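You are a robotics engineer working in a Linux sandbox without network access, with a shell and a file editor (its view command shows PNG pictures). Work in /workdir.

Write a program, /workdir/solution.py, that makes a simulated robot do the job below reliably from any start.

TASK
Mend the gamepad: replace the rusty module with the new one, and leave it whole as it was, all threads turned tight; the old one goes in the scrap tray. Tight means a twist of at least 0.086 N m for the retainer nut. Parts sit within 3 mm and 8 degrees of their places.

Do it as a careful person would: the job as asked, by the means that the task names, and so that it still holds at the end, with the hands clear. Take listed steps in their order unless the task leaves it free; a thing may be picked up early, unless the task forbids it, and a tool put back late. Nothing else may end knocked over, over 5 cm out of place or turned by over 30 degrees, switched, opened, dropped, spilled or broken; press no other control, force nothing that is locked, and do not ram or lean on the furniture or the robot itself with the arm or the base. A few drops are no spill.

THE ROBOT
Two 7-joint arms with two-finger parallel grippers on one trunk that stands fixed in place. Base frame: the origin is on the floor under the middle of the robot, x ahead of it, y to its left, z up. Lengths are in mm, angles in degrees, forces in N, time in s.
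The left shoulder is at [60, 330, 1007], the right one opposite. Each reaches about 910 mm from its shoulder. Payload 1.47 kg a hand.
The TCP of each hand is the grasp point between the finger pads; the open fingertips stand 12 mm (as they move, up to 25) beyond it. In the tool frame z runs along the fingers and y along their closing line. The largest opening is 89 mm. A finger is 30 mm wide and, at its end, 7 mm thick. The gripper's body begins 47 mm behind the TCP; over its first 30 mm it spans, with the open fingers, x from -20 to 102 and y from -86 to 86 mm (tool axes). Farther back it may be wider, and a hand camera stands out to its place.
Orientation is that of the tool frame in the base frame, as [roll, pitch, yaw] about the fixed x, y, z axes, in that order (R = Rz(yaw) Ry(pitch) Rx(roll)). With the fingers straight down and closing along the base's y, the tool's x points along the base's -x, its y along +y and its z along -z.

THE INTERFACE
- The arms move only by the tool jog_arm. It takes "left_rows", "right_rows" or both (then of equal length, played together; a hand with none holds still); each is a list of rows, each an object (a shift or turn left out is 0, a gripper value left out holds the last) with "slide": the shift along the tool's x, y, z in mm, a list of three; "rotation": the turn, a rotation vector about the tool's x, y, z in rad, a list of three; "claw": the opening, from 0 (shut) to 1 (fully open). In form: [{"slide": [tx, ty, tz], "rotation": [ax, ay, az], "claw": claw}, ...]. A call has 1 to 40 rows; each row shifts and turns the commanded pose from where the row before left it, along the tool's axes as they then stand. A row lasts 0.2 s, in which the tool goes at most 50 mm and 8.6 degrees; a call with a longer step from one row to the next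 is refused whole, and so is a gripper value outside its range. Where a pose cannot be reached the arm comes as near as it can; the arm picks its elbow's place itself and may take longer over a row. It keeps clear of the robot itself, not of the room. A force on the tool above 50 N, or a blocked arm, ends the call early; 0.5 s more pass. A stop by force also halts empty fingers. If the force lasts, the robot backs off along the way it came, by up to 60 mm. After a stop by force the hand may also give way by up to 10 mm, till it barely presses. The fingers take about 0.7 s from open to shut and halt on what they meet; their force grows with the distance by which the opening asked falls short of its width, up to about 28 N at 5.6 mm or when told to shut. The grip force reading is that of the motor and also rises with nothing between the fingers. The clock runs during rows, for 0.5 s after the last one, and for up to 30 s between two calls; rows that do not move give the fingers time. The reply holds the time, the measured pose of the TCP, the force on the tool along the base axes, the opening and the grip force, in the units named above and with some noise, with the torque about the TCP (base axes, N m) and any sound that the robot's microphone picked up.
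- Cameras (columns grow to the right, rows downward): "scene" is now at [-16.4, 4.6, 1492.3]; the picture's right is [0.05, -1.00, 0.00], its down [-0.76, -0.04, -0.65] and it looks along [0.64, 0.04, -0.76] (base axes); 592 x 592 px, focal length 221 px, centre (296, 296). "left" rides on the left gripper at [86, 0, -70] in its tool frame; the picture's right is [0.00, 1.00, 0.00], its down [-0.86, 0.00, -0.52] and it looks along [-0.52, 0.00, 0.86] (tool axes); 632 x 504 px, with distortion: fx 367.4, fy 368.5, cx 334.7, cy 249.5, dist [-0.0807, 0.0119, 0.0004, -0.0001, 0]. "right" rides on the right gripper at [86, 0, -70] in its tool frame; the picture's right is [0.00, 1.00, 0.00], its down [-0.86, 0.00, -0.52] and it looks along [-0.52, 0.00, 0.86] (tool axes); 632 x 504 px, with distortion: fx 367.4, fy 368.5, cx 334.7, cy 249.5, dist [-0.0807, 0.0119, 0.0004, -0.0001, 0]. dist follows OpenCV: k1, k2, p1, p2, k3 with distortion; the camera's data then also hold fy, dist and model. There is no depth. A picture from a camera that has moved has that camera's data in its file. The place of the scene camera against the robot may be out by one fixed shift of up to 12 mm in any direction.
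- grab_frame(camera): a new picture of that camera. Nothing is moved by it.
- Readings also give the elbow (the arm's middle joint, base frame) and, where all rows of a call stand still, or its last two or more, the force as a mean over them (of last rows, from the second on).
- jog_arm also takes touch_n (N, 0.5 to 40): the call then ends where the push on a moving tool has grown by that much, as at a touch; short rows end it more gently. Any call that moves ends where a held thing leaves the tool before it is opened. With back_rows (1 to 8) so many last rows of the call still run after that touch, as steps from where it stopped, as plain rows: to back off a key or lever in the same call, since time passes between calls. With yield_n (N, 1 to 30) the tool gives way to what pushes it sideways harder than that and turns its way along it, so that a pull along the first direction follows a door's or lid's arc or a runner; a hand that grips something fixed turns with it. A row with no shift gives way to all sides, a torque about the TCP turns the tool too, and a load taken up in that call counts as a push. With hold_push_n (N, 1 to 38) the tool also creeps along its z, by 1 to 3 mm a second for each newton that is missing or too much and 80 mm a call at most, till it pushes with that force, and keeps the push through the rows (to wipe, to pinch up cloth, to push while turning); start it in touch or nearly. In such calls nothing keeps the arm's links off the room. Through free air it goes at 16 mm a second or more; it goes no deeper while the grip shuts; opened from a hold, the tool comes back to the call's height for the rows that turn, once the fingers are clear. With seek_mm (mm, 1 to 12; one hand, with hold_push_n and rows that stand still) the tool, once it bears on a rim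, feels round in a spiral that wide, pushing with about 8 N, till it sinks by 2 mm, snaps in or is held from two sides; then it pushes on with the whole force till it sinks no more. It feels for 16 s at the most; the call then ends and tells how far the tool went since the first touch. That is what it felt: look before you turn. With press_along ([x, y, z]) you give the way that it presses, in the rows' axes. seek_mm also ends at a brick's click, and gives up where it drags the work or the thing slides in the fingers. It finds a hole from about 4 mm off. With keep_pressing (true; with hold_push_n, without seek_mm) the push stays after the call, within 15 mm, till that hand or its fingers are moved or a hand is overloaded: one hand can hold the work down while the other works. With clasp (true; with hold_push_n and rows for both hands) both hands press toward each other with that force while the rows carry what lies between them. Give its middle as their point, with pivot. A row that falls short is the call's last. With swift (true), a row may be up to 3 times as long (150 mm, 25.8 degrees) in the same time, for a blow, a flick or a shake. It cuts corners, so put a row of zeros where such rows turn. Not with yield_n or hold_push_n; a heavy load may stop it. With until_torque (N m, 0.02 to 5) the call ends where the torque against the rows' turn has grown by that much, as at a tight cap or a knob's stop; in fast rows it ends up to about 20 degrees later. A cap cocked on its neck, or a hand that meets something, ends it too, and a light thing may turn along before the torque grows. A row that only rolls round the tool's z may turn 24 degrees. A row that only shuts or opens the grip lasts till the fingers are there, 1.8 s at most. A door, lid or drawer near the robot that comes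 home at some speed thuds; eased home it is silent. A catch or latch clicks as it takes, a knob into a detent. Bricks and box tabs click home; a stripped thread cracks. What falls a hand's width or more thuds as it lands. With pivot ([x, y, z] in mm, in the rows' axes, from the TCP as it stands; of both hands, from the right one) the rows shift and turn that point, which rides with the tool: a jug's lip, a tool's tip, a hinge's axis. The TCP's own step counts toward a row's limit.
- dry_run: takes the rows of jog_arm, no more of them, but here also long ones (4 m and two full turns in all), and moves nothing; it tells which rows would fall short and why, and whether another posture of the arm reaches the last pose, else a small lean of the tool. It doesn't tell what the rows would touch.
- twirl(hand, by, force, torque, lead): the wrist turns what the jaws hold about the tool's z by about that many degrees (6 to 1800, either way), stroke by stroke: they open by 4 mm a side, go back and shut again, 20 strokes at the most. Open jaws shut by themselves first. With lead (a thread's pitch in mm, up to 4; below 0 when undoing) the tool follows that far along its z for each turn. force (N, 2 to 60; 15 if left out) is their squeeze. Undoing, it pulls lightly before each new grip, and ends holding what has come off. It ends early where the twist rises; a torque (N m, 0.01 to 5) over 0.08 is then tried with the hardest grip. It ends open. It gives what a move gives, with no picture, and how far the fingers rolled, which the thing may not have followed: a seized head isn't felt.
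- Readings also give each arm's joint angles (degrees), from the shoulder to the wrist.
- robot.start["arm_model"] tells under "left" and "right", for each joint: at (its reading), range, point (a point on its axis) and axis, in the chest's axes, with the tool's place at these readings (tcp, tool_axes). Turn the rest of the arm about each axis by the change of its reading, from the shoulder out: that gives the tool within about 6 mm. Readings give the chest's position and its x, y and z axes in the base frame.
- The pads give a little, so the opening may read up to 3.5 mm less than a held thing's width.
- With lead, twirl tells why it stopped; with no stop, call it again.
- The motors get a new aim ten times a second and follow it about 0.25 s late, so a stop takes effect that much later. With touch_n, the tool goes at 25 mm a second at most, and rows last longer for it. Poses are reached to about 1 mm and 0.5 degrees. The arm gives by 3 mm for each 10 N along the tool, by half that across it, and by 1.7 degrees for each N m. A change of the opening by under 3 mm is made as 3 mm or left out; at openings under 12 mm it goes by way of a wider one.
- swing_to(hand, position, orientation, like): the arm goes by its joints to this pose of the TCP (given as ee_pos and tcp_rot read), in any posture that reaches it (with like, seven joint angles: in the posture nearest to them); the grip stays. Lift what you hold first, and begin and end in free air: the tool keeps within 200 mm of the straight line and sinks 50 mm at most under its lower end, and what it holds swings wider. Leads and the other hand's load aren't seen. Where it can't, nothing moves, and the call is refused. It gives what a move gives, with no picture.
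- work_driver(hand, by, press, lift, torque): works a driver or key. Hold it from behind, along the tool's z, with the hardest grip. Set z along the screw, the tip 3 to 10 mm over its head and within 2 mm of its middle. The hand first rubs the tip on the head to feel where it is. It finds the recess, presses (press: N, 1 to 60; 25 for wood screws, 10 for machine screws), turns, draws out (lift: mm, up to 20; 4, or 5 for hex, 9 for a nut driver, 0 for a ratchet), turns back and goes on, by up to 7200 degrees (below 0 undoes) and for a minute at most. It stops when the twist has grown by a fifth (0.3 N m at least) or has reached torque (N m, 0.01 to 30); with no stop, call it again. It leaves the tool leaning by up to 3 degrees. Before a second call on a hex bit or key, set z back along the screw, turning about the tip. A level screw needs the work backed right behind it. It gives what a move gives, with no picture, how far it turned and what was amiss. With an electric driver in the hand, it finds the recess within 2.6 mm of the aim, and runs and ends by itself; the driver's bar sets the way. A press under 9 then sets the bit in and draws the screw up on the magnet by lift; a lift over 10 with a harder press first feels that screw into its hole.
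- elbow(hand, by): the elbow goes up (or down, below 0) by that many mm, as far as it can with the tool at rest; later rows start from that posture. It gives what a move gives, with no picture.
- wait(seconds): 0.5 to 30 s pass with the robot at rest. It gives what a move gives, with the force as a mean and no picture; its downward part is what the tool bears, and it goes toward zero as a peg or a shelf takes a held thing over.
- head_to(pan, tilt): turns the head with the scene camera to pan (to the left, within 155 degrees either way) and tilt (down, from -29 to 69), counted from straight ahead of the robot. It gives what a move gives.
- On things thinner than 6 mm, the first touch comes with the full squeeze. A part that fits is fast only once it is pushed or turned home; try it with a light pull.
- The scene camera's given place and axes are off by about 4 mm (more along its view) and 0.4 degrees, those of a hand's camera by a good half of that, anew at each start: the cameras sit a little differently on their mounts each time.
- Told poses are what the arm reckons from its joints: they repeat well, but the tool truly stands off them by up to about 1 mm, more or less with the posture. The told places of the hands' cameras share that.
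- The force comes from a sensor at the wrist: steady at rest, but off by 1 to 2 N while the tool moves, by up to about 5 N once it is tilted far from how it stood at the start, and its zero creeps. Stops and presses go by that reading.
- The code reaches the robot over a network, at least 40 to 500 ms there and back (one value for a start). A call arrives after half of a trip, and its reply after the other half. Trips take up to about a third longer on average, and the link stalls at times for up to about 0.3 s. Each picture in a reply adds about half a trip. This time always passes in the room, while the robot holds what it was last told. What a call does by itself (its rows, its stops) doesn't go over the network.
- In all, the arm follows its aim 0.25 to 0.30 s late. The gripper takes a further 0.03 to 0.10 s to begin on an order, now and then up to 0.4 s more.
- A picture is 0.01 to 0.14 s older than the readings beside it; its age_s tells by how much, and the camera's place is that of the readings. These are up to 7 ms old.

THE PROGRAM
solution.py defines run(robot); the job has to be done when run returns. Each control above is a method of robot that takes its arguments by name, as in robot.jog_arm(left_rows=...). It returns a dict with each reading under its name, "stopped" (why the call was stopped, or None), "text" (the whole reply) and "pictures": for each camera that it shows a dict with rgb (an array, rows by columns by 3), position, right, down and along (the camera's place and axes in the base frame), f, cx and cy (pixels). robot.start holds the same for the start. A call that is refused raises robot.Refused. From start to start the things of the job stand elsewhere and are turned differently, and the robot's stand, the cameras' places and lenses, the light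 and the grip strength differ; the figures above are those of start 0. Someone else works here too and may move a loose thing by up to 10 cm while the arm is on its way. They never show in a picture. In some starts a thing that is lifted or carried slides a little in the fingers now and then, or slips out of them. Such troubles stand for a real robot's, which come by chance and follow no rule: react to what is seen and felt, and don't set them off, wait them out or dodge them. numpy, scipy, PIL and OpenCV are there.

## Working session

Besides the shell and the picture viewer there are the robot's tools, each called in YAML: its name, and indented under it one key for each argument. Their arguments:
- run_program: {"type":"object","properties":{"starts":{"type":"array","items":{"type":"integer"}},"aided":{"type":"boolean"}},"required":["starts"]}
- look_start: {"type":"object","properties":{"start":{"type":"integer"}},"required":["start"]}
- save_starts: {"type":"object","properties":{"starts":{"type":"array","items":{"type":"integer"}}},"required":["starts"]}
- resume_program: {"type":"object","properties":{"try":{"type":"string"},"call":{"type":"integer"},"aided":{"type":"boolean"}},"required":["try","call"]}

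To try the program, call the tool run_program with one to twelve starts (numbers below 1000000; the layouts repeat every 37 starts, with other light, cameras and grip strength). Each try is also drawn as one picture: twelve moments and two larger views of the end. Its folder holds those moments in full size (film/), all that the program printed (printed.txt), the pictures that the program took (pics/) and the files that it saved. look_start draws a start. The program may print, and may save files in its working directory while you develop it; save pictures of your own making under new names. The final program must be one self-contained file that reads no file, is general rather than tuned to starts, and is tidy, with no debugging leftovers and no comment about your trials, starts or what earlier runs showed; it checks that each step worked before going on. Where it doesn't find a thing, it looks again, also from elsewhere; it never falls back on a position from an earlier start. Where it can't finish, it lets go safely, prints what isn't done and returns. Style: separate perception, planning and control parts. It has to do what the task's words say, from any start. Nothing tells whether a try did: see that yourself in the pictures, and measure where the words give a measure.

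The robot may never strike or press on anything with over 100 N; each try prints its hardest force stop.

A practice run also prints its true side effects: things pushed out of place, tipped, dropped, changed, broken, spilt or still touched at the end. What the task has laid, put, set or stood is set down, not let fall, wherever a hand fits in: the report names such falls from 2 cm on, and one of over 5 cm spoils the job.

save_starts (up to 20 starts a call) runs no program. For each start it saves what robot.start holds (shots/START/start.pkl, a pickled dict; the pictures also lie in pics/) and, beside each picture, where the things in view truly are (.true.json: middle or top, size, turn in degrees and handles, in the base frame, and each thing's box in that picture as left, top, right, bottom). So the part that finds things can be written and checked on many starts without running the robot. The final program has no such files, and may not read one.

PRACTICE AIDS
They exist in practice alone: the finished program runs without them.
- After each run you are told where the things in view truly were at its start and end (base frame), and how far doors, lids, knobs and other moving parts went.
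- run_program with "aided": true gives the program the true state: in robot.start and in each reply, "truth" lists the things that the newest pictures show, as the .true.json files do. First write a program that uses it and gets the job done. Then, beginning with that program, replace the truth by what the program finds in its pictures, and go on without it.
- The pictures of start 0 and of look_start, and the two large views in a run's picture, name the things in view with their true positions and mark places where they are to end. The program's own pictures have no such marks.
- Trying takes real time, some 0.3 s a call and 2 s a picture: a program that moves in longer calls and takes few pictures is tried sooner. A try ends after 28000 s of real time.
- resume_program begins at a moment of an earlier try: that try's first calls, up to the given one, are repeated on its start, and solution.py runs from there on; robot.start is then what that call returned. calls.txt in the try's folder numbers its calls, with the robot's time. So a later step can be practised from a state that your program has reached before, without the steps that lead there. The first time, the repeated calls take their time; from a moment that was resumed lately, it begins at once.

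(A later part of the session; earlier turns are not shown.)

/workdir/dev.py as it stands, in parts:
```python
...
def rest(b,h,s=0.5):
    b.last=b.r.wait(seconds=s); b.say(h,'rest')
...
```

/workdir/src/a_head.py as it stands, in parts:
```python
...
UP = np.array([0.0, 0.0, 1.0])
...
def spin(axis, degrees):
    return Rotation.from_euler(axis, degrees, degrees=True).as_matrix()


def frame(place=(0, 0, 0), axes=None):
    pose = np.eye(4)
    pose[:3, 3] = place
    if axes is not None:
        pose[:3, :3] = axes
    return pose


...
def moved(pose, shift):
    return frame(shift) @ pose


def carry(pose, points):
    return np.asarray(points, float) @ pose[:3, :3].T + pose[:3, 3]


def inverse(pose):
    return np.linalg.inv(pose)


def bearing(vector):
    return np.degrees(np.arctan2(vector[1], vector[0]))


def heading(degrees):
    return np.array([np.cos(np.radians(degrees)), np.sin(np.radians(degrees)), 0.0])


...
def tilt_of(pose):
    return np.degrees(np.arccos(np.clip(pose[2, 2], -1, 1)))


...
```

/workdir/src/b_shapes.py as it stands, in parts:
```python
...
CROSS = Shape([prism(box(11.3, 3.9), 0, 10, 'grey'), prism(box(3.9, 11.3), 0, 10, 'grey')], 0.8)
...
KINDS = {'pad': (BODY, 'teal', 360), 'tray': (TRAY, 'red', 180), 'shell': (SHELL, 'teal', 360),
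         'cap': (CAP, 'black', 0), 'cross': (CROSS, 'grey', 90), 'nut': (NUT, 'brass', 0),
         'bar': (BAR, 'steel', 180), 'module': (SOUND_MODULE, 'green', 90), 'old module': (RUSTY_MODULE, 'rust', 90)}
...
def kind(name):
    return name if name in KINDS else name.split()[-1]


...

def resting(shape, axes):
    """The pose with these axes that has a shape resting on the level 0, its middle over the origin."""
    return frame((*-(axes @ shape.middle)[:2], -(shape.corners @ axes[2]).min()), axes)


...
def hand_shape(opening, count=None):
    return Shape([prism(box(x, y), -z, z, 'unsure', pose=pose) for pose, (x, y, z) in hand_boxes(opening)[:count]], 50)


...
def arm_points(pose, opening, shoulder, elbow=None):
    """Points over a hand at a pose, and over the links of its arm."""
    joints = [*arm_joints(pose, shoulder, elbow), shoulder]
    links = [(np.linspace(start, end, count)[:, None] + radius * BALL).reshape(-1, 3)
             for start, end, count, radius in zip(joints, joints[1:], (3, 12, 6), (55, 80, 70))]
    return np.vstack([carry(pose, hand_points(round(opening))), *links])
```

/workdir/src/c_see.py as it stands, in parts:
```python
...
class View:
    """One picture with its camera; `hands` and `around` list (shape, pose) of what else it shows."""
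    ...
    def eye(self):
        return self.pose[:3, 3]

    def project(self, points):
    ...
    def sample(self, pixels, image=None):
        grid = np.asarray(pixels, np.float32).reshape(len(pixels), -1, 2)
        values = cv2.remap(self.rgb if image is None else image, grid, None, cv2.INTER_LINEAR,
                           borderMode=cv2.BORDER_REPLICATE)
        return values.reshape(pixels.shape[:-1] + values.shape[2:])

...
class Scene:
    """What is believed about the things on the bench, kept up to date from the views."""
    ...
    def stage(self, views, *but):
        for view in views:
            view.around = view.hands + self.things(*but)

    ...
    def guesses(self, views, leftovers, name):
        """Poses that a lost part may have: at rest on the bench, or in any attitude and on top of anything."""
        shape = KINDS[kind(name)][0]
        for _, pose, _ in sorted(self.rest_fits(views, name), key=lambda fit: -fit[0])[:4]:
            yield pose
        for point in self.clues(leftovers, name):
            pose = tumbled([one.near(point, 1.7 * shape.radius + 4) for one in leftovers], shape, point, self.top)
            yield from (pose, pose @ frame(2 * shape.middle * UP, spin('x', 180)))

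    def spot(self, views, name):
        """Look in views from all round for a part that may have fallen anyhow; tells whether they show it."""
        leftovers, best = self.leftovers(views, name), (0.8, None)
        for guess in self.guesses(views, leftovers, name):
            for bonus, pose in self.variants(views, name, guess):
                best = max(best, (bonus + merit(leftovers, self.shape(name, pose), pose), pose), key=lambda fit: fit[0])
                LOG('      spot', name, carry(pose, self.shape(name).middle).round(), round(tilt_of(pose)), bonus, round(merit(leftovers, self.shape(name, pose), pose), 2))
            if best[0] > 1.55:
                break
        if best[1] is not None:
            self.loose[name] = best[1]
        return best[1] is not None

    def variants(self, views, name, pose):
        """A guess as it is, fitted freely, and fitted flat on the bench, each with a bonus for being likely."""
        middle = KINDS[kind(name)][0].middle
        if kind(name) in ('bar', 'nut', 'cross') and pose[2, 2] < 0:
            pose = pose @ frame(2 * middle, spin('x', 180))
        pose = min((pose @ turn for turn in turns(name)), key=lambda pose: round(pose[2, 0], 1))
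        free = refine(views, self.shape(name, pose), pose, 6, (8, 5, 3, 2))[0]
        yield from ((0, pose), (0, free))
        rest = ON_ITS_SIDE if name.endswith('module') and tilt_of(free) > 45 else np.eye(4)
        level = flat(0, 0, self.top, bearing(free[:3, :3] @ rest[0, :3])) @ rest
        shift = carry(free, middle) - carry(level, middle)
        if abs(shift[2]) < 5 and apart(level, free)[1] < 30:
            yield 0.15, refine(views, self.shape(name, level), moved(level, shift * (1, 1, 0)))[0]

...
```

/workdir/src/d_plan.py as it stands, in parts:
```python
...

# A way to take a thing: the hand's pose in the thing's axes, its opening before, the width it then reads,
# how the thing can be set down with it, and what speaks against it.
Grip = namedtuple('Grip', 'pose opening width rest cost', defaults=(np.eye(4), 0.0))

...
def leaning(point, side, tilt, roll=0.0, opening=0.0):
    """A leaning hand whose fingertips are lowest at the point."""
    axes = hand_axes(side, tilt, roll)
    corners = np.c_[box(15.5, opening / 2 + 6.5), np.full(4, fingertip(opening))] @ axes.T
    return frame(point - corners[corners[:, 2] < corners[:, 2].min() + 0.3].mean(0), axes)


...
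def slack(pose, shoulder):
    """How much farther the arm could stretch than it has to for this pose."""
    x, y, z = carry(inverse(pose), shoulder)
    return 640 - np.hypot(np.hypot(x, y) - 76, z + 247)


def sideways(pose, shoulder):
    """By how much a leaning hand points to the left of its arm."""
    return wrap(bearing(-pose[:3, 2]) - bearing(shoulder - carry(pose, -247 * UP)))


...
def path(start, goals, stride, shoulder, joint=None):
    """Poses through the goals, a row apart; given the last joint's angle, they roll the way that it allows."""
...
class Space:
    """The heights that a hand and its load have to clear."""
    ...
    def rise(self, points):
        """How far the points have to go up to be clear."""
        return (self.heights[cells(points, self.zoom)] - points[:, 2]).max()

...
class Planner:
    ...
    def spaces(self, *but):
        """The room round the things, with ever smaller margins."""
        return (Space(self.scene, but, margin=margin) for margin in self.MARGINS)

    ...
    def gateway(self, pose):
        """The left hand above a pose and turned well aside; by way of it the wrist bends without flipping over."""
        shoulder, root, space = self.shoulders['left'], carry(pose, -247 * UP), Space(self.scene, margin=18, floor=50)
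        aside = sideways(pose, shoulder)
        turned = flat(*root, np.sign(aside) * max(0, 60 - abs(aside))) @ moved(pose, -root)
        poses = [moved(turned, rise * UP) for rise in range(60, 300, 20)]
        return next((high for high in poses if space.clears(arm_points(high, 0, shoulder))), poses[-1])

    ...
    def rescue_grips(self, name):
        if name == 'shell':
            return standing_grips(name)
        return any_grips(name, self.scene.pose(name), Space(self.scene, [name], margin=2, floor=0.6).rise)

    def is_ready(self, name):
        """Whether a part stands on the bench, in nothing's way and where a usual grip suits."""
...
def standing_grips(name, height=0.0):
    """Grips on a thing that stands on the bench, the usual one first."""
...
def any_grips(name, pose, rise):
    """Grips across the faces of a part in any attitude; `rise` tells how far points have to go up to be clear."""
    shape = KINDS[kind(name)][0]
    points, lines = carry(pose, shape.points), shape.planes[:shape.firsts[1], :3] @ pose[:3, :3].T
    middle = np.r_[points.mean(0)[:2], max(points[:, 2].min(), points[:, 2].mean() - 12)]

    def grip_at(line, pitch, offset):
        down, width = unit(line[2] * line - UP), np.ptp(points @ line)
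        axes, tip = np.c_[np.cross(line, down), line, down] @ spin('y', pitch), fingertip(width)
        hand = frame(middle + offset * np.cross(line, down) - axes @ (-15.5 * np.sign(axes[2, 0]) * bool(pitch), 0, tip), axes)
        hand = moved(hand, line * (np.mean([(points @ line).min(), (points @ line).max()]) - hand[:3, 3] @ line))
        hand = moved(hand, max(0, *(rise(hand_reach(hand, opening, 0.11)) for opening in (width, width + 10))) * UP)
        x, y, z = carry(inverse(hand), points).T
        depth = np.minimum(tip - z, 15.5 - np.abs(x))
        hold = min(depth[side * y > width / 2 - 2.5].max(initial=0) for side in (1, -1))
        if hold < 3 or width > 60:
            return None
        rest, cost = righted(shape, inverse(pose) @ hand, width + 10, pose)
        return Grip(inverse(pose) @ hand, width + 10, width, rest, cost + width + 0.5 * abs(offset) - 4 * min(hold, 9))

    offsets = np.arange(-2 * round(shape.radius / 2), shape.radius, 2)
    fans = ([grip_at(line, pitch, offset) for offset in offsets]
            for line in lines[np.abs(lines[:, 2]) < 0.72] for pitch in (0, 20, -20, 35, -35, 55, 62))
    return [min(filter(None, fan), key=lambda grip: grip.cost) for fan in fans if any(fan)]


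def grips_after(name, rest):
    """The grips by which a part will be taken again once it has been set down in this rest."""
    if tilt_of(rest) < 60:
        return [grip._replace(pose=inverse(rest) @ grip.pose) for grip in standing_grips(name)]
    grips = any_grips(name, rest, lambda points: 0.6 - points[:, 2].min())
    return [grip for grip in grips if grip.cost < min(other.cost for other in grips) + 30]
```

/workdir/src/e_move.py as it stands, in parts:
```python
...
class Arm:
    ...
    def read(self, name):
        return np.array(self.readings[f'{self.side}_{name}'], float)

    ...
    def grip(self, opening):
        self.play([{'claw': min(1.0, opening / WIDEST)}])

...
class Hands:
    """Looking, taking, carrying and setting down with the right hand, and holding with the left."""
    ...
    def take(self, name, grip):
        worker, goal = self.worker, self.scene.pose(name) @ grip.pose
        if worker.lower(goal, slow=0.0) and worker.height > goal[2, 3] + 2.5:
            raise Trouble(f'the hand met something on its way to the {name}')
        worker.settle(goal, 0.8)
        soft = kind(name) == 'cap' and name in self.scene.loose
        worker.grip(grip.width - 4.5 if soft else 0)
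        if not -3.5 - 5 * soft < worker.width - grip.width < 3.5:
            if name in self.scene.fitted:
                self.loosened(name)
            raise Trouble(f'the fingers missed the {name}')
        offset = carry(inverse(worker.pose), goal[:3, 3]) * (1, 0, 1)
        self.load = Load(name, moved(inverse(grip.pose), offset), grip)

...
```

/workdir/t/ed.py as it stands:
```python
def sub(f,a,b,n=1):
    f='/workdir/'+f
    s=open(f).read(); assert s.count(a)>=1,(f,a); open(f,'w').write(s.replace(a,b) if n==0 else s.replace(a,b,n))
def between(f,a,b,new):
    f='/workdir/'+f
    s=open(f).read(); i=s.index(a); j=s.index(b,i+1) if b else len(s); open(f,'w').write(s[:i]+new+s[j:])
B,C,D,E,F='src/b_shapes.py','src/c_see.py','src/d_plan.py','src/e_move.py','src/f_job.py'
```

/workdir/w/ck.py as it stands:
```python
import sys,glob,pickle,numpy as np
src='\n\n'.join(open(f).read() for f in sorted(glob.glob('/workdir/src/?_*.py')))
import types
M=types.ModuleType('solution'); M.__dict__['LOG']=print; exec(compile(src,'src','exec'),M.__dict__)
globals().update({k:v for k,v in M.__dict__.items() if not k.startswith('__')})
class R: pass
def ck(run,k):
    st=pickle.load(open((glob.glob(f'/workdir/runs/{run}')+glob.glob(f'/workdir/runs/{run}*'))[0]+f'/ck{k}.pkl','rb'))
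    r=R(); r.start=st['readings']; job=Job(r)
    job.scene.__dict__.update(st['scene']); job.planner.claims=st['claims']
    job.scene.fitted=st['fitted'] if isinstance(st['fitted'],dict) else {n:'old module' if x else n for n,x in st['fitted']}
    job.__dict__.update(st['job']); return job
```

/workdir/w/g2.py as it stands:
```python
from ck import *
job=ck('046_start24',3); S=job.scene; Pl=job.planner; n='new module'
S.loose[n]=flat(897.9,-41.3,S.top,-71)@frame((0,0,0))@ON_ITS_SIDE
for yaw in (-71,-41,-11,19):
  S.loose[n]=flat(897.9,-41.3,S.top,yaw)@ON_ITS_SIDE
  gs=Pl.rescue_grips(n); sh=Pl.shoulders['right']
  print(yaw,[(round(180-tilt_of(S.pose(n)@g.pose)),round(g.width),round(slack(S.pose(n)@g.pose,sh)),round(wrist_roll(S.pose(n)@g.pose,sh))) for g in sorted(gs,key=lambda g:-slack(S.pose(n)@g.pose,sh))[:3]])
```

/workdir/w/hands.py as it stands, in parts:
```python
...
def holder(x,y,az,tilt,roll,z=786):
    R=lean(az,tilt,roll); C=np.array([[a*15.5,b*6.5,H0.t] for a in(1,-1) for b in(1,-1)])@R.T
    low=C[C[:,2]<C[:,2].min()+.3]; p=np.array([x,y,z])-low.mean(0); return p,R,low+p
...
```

```bash
cd /workdir && for s in 13 24 21 16; do echo "--- $s"; grep -E "FOUND|GRIP|MISHAP|INJECT|TRUE (moved|new place module)|=====|retrieve>take>grip" runs/047_start$s/log.txt | sed 's/np.float64//; s/\([0-9]\.[0-9]\)[0-9]*/\1/g' | cut -c1-110 | head -48; done; tail -32 runs/047_start16/log.txt | cut -c1-200
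```

```text
--- 13
===== 0 find the things call 0
===== 1 gauge the bench call 11
===== 2 put the pad to hand call 24
===== 3 stand the new module up call 35
    FOUND new module [791.7 -86.3 748.1] tilt 92 err [-1.3  0.7 -1.9] true tilt 90
    GRIP new module lean 20 w 20 rest 92 cost 163
50 retrieve>take>grip>order R t 103.7 [779.9, -79.6, 777.5] F [0.2, 0.4, 0.1] Mz 0.0 w 19.8  
    FOUND new module [523.6 -60.6 749.5] tilt 90 err [-1.4 -0.6 -0.5] true tilt 90
    GRIP new module lean 35 w 20 rest 0 cost -10
70 retrieve>take>grip>order R t 150.6 [522.0, -65.9, 770.2] F [1.4, -0.3, 0.1] Mz 0.1 w 19.8  
    FOUND new module [517.1 -46.5 759.5] tilt 0 err [-0.9 -0.5 -0.5] true tilt 0
===== 4 take off the left cap call 85
   INJECT (4, 'left cap') 3 of 5
MISHAP the load slipped out of the fingers
    FOUND left cap [ 672.9 -193.3  793.2] tilt 1 err [-1.1  0.7 -1.8] true tilt 0
    GRIP left cap lean 1 w 22 rest 0 cost -13
135 retrieve>take>grip>order R t 270.6 [672.8, -195.0, 814.4] F [0.5, 0.2, 0.2] Mz 0.0 w 17.6  
    FOUND left cap [ 668.  -244.5  747.7] tilt 0 err [-1.   0.5 -0.3] true tilt 0
===== 5 take off the right cap call 151
===== 6 take off the cross call 175
   INJECT (6, 'cross') 7 of 9
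MISHAP the load slipped out of the fingers
      TRUE new place module [655.0, -165.0, 774.0] -106.0 tilt 0
    FOUND cross [ 730.3 -279.9  749.5] tilt 91 err [-1.7  1.1 -1.5] true tilt 90
    GRIP cross lean 20 w 10 rest 50 cost 106
210 retrieve>take>grip>order R t 406.8 [730.5, -281.1, 784.1] F [1.1, -0.1, 0.7] Mz 0.0 w 10.2  
      TRUE moved direction cross [484.0, 0.0, 751.0] -> [481.0, -2.0, 745.0] -35.0 tilt 180
    FOUND cross [479.2  -2.  744.5] tilt 0 err [-1.8 -0.  -0.5] true tilt 180
===== 7 take off the shell call 226
===== 8 unscrew the nut call 255
   INJECT (8, 'nut') 2 of 4
MISHAP the load slipped out of the fingers
    FOUND nut [ 597.1 -158.1  744.5] tilt 0 err [-0.9 -0.1 -0.5] true tilt 0
    GRIP nut lean 20 w 17 rest 0 cost -12
302 retrieve>take>grip>order R t 608.3 [594.1, -153.0, 769.6] F [0.9, -0.3, 0.7] Mz 0.0 w 16.6  
    FOUND nut [ 563.6 -172.7  744.5] tilt 0 err [-1.4  0.3 -0.5] true tilt 0
===== 9 lift off the bar call 317
   INJECT (9, 'bar') 1 of 3
MISHAP the load slipped out of the fingers
    FOUND bar [ 617.9 -121.1  741.5] tilt 0 err [-1.1 -0.1 -0.5] true tilt 180
    GRIP bar lean 0 w 18 rest 0 cost 15
346 retrieve>take>grip>order R t 685.0 [614.3, -99.8, 765.9] F [0.2, -0.1, 0.4] Mz 0.0 w 17.9  
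    FOUND bar [ 588.2 -108.2  741.5] tilt 0 err [-1.8 -0.2 -0.5] true tilt 180
===== 10 end call 362
--- 24
===== 0 find the things call 0
===== 1 gauge the bench call 14
===== 2 put the pad to hand call 27
===== 3 stand the new module up call 39
    FOUND new module [803.9 -62.3 749.9] tilt 90 err [-0.1 -0.3 -0.1] true tilt 90
    GRIP new module lean 35 w 40 rest 90 cost 172
55 retrieve>take>grip>order R t 118.5 [800.8, -63.0, 769.3] F [0.4, -0.2, 0.0] Mz 0.0 w 40.0  
    FOUND new module [636.9 -76.2 749.9] tilt 90 err [-0.1 -0.2 -0.1] true tilt 90
    GRIP new module lean 35 w 20 rest 0 cost -10
      TRUE new place module [648.0, -145.0, 750.0] -43.0 tilt 90
77 retrieve>take>grip>order R t 164.3 [640.7, -81.2, 770.3] F [0.3, 0.3, -0.7] Mz 0.0 w 0.0  
MISHAP the fingers missed the new module
    FOUND new module [ 647.5 -145.4  749.9] tilt 90 err [-0.5 -0.4 -0.1] true tilt 90
    GRIP new module lean 35 w 20 rest 0 cost -10
97 retrieve>take>grip>order R t 205.6 [651.6, -150.0, 770.6] F [0.3, 0.3, -0.6] Mz 0.0 w 20.0  
    FOUND new module [596.8 -45.1 759.9] tilt 0 err [-0.2 -0.1 -0.1] true tilt 0
    FOUND new module [596.8 -45.1 759.9] tilt 0 err [-0.2 -0.1 -0.1] true tilt 0
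===== 4 take off the left cap call 123
   INJECT (4, 'left cap') 4 of 6
MISHAP the load slipped out of the fingers
    FOUND left cap [618.6 -19.2 748.6] tilt 178 err [-0.4 -0.2  0.6] true tilt 180
    GRIP left cap lean 35 w 22 rest 90 cost 164
171 retrieve>take>grip>order R t 340.6 [625.2, -25.3, 781.3] F [0.5, -0.5, 1.3] Mz 0.0 w 18.4  
    FOUND left cap [ 712.7 -129.7  749.7] tilt 92 err [-0.3  0.3 -0.3] true tilt 93
    GRIP left cap lean 21 w 22 rest 25 cost 42
193 retrieve>take>grip>order R t 385.9 [713.3, -135.4, 772.4] F [0.4, 0.1, -0.4] Mz 0.0 w 18.4  
    FOUND left cap [646.6 -79.  748.1] tilt 0 err [-0.4  0.   0.1] true tilt 0
===== 5 take off the right cap call 211
===== 6 take off the cross call 234
   INJECT (6, 'cross') 1 of 3
MISHAP the load slipped out of the fingers
      TRUE new place module [562.0, 40.0, 774.0] -81.0 tilt 0
    FOUND cross [587.4  92.5 791.4] tilt 3 err [-0.6 -0.5  0.4] true tilt 0
    GRIP cross lean 2 w 23 rest 0 cost -6
267 retrieve>take>grip>order R t 517.3 [586.8, 92.0, 815.2] F [0.2, 0.1, 0.1] Mz 0.0 w 23.2  
    FOUND cross [483.7  43.5 744.9] tilt 0 err [-0.3 -0.5 -0.1] true tilt 0
===== 7 take off the shell call 283
===== 8 unscrew the nut call 310
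      TRUE moved gamepad body [548.0, 68.0, 766.0] -> [549.0, 67.0, 770.0] -80.0 tilt 0
      TRUE moved retainer bar [557.0, 69.0, 770.0] -> [558.0, 69.0, 774.0] -81.0 tilt 0
      TRUE moved rusty module [553.0, 99.0, 778.0] -> [553.0, 98.0, 774.0] -80.0 tilt 0
   INJECT (8, 'nut') 1 of 3
MISHAP the load slipped out of the fingers
    FOUND nut [569.2  81.8 764. ] tilt 69 err [-1.8 -0.2  2. ] true tilt 90
    GRIP nut lean 20 w 17 rest 25 cost 59
381 retrieve>take>grip>order R t 763.2 [577.3, 81.0, 790.1] F [0.1, 0.0, -0.2] Mz 0.0 w 16.0  
    FOUND nut [ 708.5 -141.6  744.9] tilt 0 err [-0.5  0.4 -0.1] true tilt 0
===== 9 lift off the bar call 397
--- 21
===== 0 find the things call 0
===== 1 gauge the bench call 11
===== 2 put the pad to hand call 24
===== 3 stand the new module up call 35
    FOUND new module [ 848.6 -215.8  749.7] tilt 90 err [ 0.6 -0.8 -0.3] true tilt 90
    GRIP new module lean 35 w 20 rest 0 cost -10
      TRUE new place module [933.0, -259.0, 750.0] -127.0 tilt 90
51 retrieve>take>grip>order R t 109.6 [843.5, -220.8, 769.3] F [0.0, -0.2, -0.7] Mz 0.0 w 0.0  
MISHAP the fingers missed the new module
    FOUND new module [ 933.1 -260.1  749.7] tilt 90 err [ 0.1 -1.1 -0.3] true tilt 90
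MISHAP no grip suits the new module
    FOUND new module [ 933.6 -260.1  749.7] tilt 90 err [ 0.6 -1.1 -0.3] true tilt 90
MISHAP no grip suits the new module
    FOUND new module [ 933.6 -260.   749.7] tilt 90 err [ 0.6 -1.  -0.3] true tilt 90
MISHAP no grip suits the new module
    FOUND new module [ 933.5 -260.   749.7] tilt 90 err [ 0.5 -1.  -0.3] true tilt 90
MISHAP no grip suits the new module
    FOUND new module [ 933.4 -259.9  749.7] tilt 90 err [ 0.4 -0.9 -0.3] true tilt 90
MISHAP no grip suits the new module
--- 16
===== 0 find the things call 0
===== 1 gauge the bench call 11
===== 2 put the pad to hand call 24
===== 3 stand the new module up call 34
    FOUND new module [733.2 -53.9 748.7] tilt 90 err [-0.8 -0.9 -1.3] true tilt 90
    GRIP new module lean 20 w 20 rest 90 cost 152
50 retrieve>take>grip>order R t 128.8 [732.7, -59.1, 768.7] F [-0.1, 0.2, 0.4] Mz -0.0 w 19.9  
    FOUND new module [ 476.1 -242.4  748.7] tilt 90 err [-0.9 -1.4 -1.3] true tilt 90
    GRIP new module lean 35 w 20 rest 0 cost -10
69 retrieve>take>grip>order R t 179.0 [476.5, -235.7, 768.8] F [-0.1, 0.3, 0.7] Mz 0.0 w 19.9  
    FOUND new module [ 684.2 -252.6  758.7] tilt 0 err [-0.8 -1.6 -1.3] true tilt 0
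===== 4 take off the left cap call 86
MISHAP no clear way was found
MISHAP no clear way was found
MISHAP no clear way was found
MISHAP no clear way was found
MISHAP no clear way was found
MISHAP no clear way was found
103 look_from>travel>go>order R t 252.3 [595.8, -164.9, 876.8] F [0.2, 0.0, 0.1] Mz 0.0 w 88.3  q [6, 23, 12, 103, -6, 55, -106] el 1257
104 comb><genexpr>>look_from>look PIC
    see pad [ 595.5 -164.5  738.7] -63.2 share 0.94 [-0.   0.1  0. ]
105 bring_holder>travel>go>order R t 256.3 [598.5, -460.0, 980.3] F [-0.3, 0.1, 0.2] Mz 0.0 w 88.3  q [-5, 16, -10, 95, 3, 69, -36] el 1274
MISHAP no clear way was found
106 persist>look PIC
107 recover>free_hands>grip>order R t 260.8 [598.6, -459.6, 980.4] F [-0.3, 0.1, 0.1] Mz 0.0 w 88.3  
108 recover>free_hands>shift>order R t 262.0 [598.6, -459.6, 980.4] F [-0.2, 0.1, 0.1] Mz 0.01 w 88.3  
109 look_from>travel>go>order R t 265.6 [597.4, -164.2, 876.0] F [0.0, -0.2, 0.3] Mz 0.0 w 88.3  q [6, 23, 13, 102, -7, 55, -105] el 1256
110 comb><genexpr>>look_from>look PIC
    see pad [ 595.6 -164.7  738.7] -63.2 share 0.92 [ 0.1 -0.2  0. ]
111 bring_holder>travel>go>order R t 269.8 [598.9, -460.9, 979.1] F [-0.1, -0.1, 0.2] Mz 0.01 w 88.3  q [-6, 16, -8, 95, 3, 69, -35] el 1275
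MISHAP no clear way was found
112 persist>look PIC
113 recover>free_hands>grip>order R t 274.1 [599.0, -460.4, 979.1] F [-0.2, 0.1, 0.1] Mz 0.01 w 88.3  
114 recover>free_hands>shift>order R t 275.3 [599.0, -460.5, 979.1] F [-0.2, 0.2, 0.1] Mz 0.01 w 88.3  
115 look_from>travel>go>order R t 278.9 [595.2, -164.0, 876.6] F [-0.4, -0.2, 0.0] Mz 0.01 w 88.3  q [7, 23, 12, 102, -5, 55, -106] el 1257
116 comb><genexpr>>look_from>look PIC
    see pad [ 595.5 -164.5  738.7] -63.2 share 0.9 [-0.1  0.2  0. ]
117 bring_holder>travel>go>order R t 282.9 [600.5, -461.0, 980.4] F [-0.2, 0.0, 0.2] Mz 0.0 w 88.3  q [-5, 16, -10, 94, 3, 69, -36] el 1274
MISHAP no clear way was found
118 persist>look PIC
Traceback (most recent call last):
  File "solution.py", line 2084, in dev_run
    try: getattr(job,'persist',lambda s:s())(step)
         ~~~~~~~~~~~~~~~~~~~~~~~~~~~~~~~~~~~^^^^^^
  File "solution.py", line 1955, in persist
    raise Trouble('it went wrong again and again')
<run_path>.Trouble: it went wrong again and again

119  PIC
120  PIC
```

```bash
cd /workdir/w && cat > sp.py <<'EOF'
from ck import *
import os
def load(f):
    d=pickle.load(open(f,'rb')); S=Scene(); S.__dict__.update(d['scene']); vs=[]
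    for x in d['views']:
        v=View.__new__(View); v.__dict__.update(x); v.rgb=x['rgb'].astype(np.float32); v.hands=[(hand_shape(89,8),x['hands'][0]),(hand_shape(0),x['hands'][1])]; vs.append(v)
    S.stage(vs); return d,S,vs
def crop(v,p,img=None,h=130):
    c=np.clip(v.project(p).astype(int),0,(631,503)); im=np.pad(v.rgb if img is None else img,((h,h),(h,h),(0,0)))
    return np.clip(im[c[1]:c[1]+2*h,c[0]:c[0]+2*h],0,255).astype(np.uint8)
def files(pat): return sorted(glob.glob(f'/workdir/runs/{pat}/spot*.pkl'),key=lambda f:(f.split('/')[-2],int(f.split('spot')[-1][:-4])))
EOF
python3 - <<'EOF'
from sp import *
rows=[]
for f in files('047_start13')+files('047_start24'):
    d,S,vs=load(f)
    if d['name']=='cross':
        t=[t for t in d['truth'] if 'cross' in t['name']][0]; print(f,t['tilt'])
        rows.append(np.hstack([cv2.resize(np.clip(crop(v,t['centre'],h=36)*1.8,0,255).astype(np.uint8),None,fx=3,fy=3,interpolation=cv2.INTER_CUBIC) for v in (vs*2)[:5]]))
cv2.imwrite('/workdir/v/a.png',np.vstack(rows)[...,::-1])
EOF
grep -B8 "MISHAP the fingers" ../runs/047_start21/log.txt | cut -c1-150
```

```text
/workdir/runs/047_start13/spot206.pkl 90
/workdir/runs/047_start13/spot226.pkl 180
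/workdir/runs/047_start24/spot263.pkl 0
/workdir/runs/047_start24/spot283.pkl 0
    FOUND new module [ 848.6 -215.8  749.7] tilt 90 err [ 0.6 -0.8 -0.3] true tilt 90
    GRIP new module lean 35 w 20 rest 0 cost -10
48 hover>travel>go>order R t 105.3 [843.5, -220.7, 820.7] F [0.2, -0.1, -0.6] Mz 0.02 w 30.0  q [6, 60, -4, 61, 41, 37, 115] el 1110
49 persist>stand_module>retrieve>look PIC
    see new module [ 863.4 -202.5  749.7] -137.9 share 0.79 [-0.1 -0.1  0. ]
      TRUE new place module [933.0, -259.0, 750.0] -127.0 tilt 90
50 retrieve>take>lower>order R t 108.4 [843.5, -220.6, 770.5] F [-0.1, 0.0, -0.5] Mz 0.01 w 30.0  
51 retrieve>take>grip>order R t 109.6 [843.5, -220.8, 769.3] F [0.0, -0.2, -0.7] Mz 0.02 w 0.0  
MISHAP the fingers missed the new module
```

View /workdir/v/a.png

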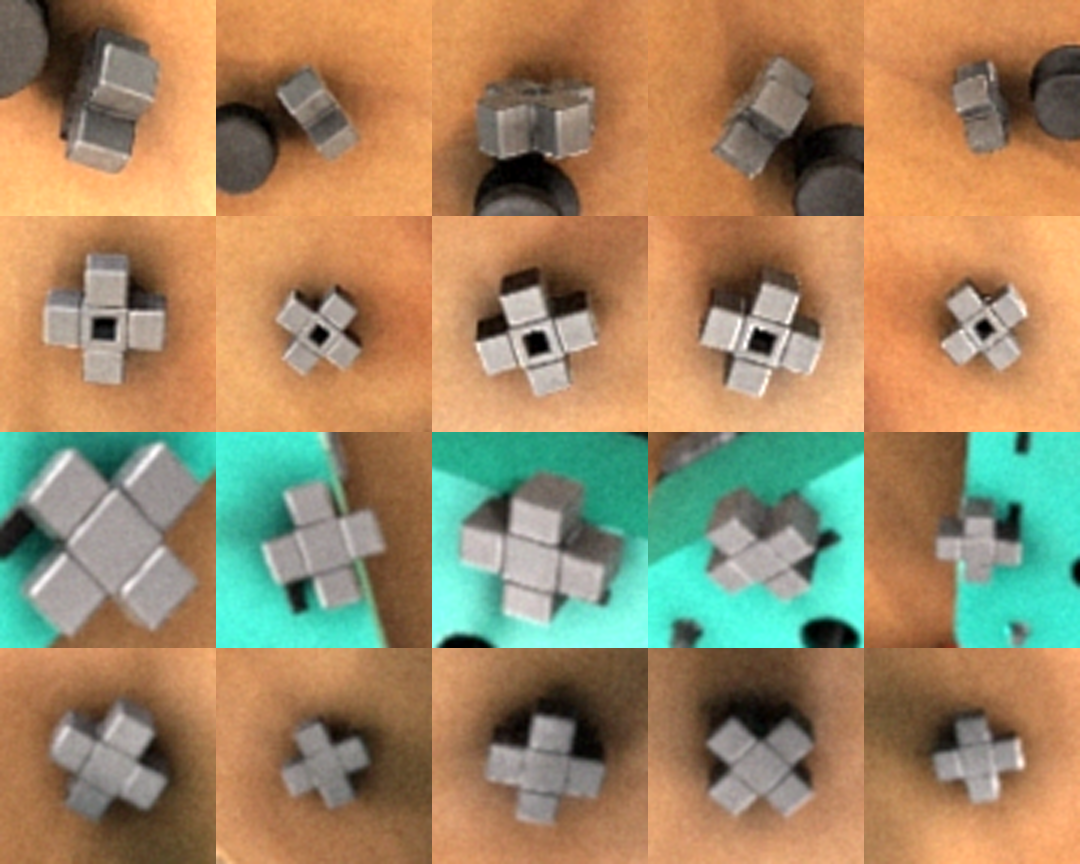

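```bash
cd /workdir && PYTHONPATH=t python3 - <<'EOF'
from ed import *
sub(B,"def resting(shape, axes):",'''def overturned(shape, pose):
    return pose @ frame(2 * shape.middle * UP, spin('x', 180))


def resting(shape, axes):''')
sub(C,"yield from (pose, pose @ frame(2 * shape.middle * UP, spin('x', 180)))","yield from (pose, overturned(shape, pose))")
sub(C,"""        middle = KINDS[kind(name)][0].middle
        if kind(name) in ('bar', 'nut', 'cross') and pose[2, 2] < 0:
            pose = pose @ frame(2 * middle, spin('x', 180))
""","""        shape = KINDS[kind(name)][0]
        if name in ('bar', 'nut', 'cross') and pose[2, 2] < 0:
            pose = overturned(shape, pose)
""")
sub(C,"shift = carry(free, middle) - carry(level, middle)","shift = carry(free, shape.middle) - carry(level, shape.middle)")
sub(C,"""            self.loose[name] = best[1]
        return best[1] is not None
""",'''            self.loose[name] = self.cross_way_up(views, best[1]) if name == 'cross' else best[1]
        return best[1] is not None

    def cross_way_up(self, views, pose):
        """Only its dark socket tells the cross's underside; on its side, it is taken to face as it did before."""
        spots = carry(pose, np.c_[[0, 7, -7, 0, 0], [0, 0, 0, 7, -7], np.full(5, 10)])
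        shades = np.array([view.sample(view.project(spots)).mean(1) for view in views])
        socket = np.median(shades[:, 0] / np.median(shades[:, 1:], 1)) < 0.6
        wrong = socket if tilt_of(pose) < 50 else pose[:3, 2] @ self.loose['cross'][:3, 2] < 0
        return overturned(CROSS, pose) if wrong else pose
''')
sub(D,'''# A way to take a thing: the hand's pose in the thing's axes, its opening before, the width it then reads,
# how the thing can be set down with it, and what speaks against it.
Grip = namedtuple('Grip', 'pose opening width rest cost', defaults=(np.eye(4), 0.0))''','''# A way to take a thing: the hand's pose in the thing's axes, its opening before, the width it then reads,
# how the thing can be set down with it, what speaks against it, and by how much the width may be off.
Grip = namedtuple('Grip', 'pose opening width rest cost play', defaults=(np.eye(4), 0.0, 3.5))''')
sub(E,"if not -3.5 - 5 * soft < worker.width - grip.width < 3.5:","if abs(worker.width - grip.width) > grip.play + 5 * soft:")
sub(D,"""        if name == 'shell':
            return standing_grips(name)
        return any_grips(name, self.scene.pose(name), Space(self.scene, [name], margin=2, floor=0.6).rise)
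""","""        if name == 'shell':
            return standing_grips(name)
        pose, space = self.scene.pose(name), Space(self.scene, [name], margin=2, floor=0.6)
        return any_grips(name, pose, space.rise) + far_grips(name, pose, self.shoulders['right'])
""")
sub(D,"def grips_after(name, rest):",'''def far_grips(name, pose, shoulder):
    """Grips with the whole arm in line, for a part at the end of its reach; it turns in the fingers as they shut."""
    shape = KINDS[kind(name)][0]
    points = carry(pose, shape.points)
    foot, side = np.r_[points.mean(0)[:2], points[:, 2].min() + 1.5], bearing(shoulder - points.mean(0))
    return [Grip(inverse(pose) @ leaning(foot + short * heading(side), side, tilt, 180, 20), 62, 25,
                 resting(shape, pose[:3, :3]), 400 + 10 * short, 22) for tilt in (55, 62) for short in (0, 4, 8)]


def grips_after(name, rest):''')
EOF
cd w; cat > g3.py <<'EOF'
from ck import *
np.set_printoptions(precision=1,suppress=True)
job=ck('047_start16',4); S=job.scene; Pl=job.planner; pad=S.pose('pad'); sh=Pl.shoulders['left']
hold=Pl.hold('left cap',pad,Pl.spaces('pad')); goal=moved(pad@hold,18*UP); gw=Pl.gateway(goal); rest=Hands.RESTS['left']
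print(goal[:3,3],gw[:3,3],sideways(goal,sh),slack(gw,sh),slack(rest,sh),slack(goal,sh))
wp=arm_points(Hands.RESTS['right'],89,Pl.shoulders['right'])
for m in (18,10,4):
    sp=Space(S,[],wp,m,50); print(m,'rise rest',sp.rise(arm_points(rest,0,sh)),'gw',sp.rise(arm_points(gw,0,sh)))
    for z in (1110,1150,1200,1260):
        ps=job.holder.path([moved(gw,(z-gw[2,3])*UP)],15.0,moved(rest,(z-rest[2,3])*UP))
        print('  ',z,'slack',round(min(slack(p,sh) for p in ps)),round(max(slack(p,sh) for p in ps)),'rise',round(max(sp.rise(arm_points(p,0,sh)) for p in ps)))
print(job.holder.pose[:3,3],job.holder.read('elbow'),S.heights.max())
EOF
python3 g3.py; python3 g2.py
```

```text
[ 572.3 -175.6  819.8] [ 572.3 -175.6  879.8] 86.22573322478218 44.89323894472636 79.43961731204877 40.55173249902873
18 rise rest -152.0 gw 349.7061324955598
   1110 slack 11 161 rise 120
   1150 slack -2 136 rise 80
   1200 slack -22 101 rise 30
   1260 slack -49 57 rise -30
10 rise rest -152.0 gw 344.9570109773314
   1110 slack 11 161 rise 115
   1150 slack -2 136 rise 75
   1200 slack -22 101 rise 25
   1260 slack -49 57 rise -35
4 rise rest -152.0 gw 344.9570109773314
   1110 slack 11 161 rise 115
   1150 slack -2 136 rise 75
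   1200 slack -22 101 rise 25
   1260 slack -49 57 rise -35
[ 560.1  449.1 1109.8] [ 155.1  338.1 1289. ] 270.0
-71 [(62, 25, 2, 180), (55, 25, 0, 180), (62, 25, -2, 180)]
-41 [(62, 25, 3, 180), (55, 25, 2, 180), (62, 25, 0, 180)]
-11 [(62, 25, 5, 180), (55, 25, 3, 180), (62, 25, 1, 180)]
19 [(62, 25, 5, 180), (55, 25, 3, 180), (62, 25, 1, 180)]
```

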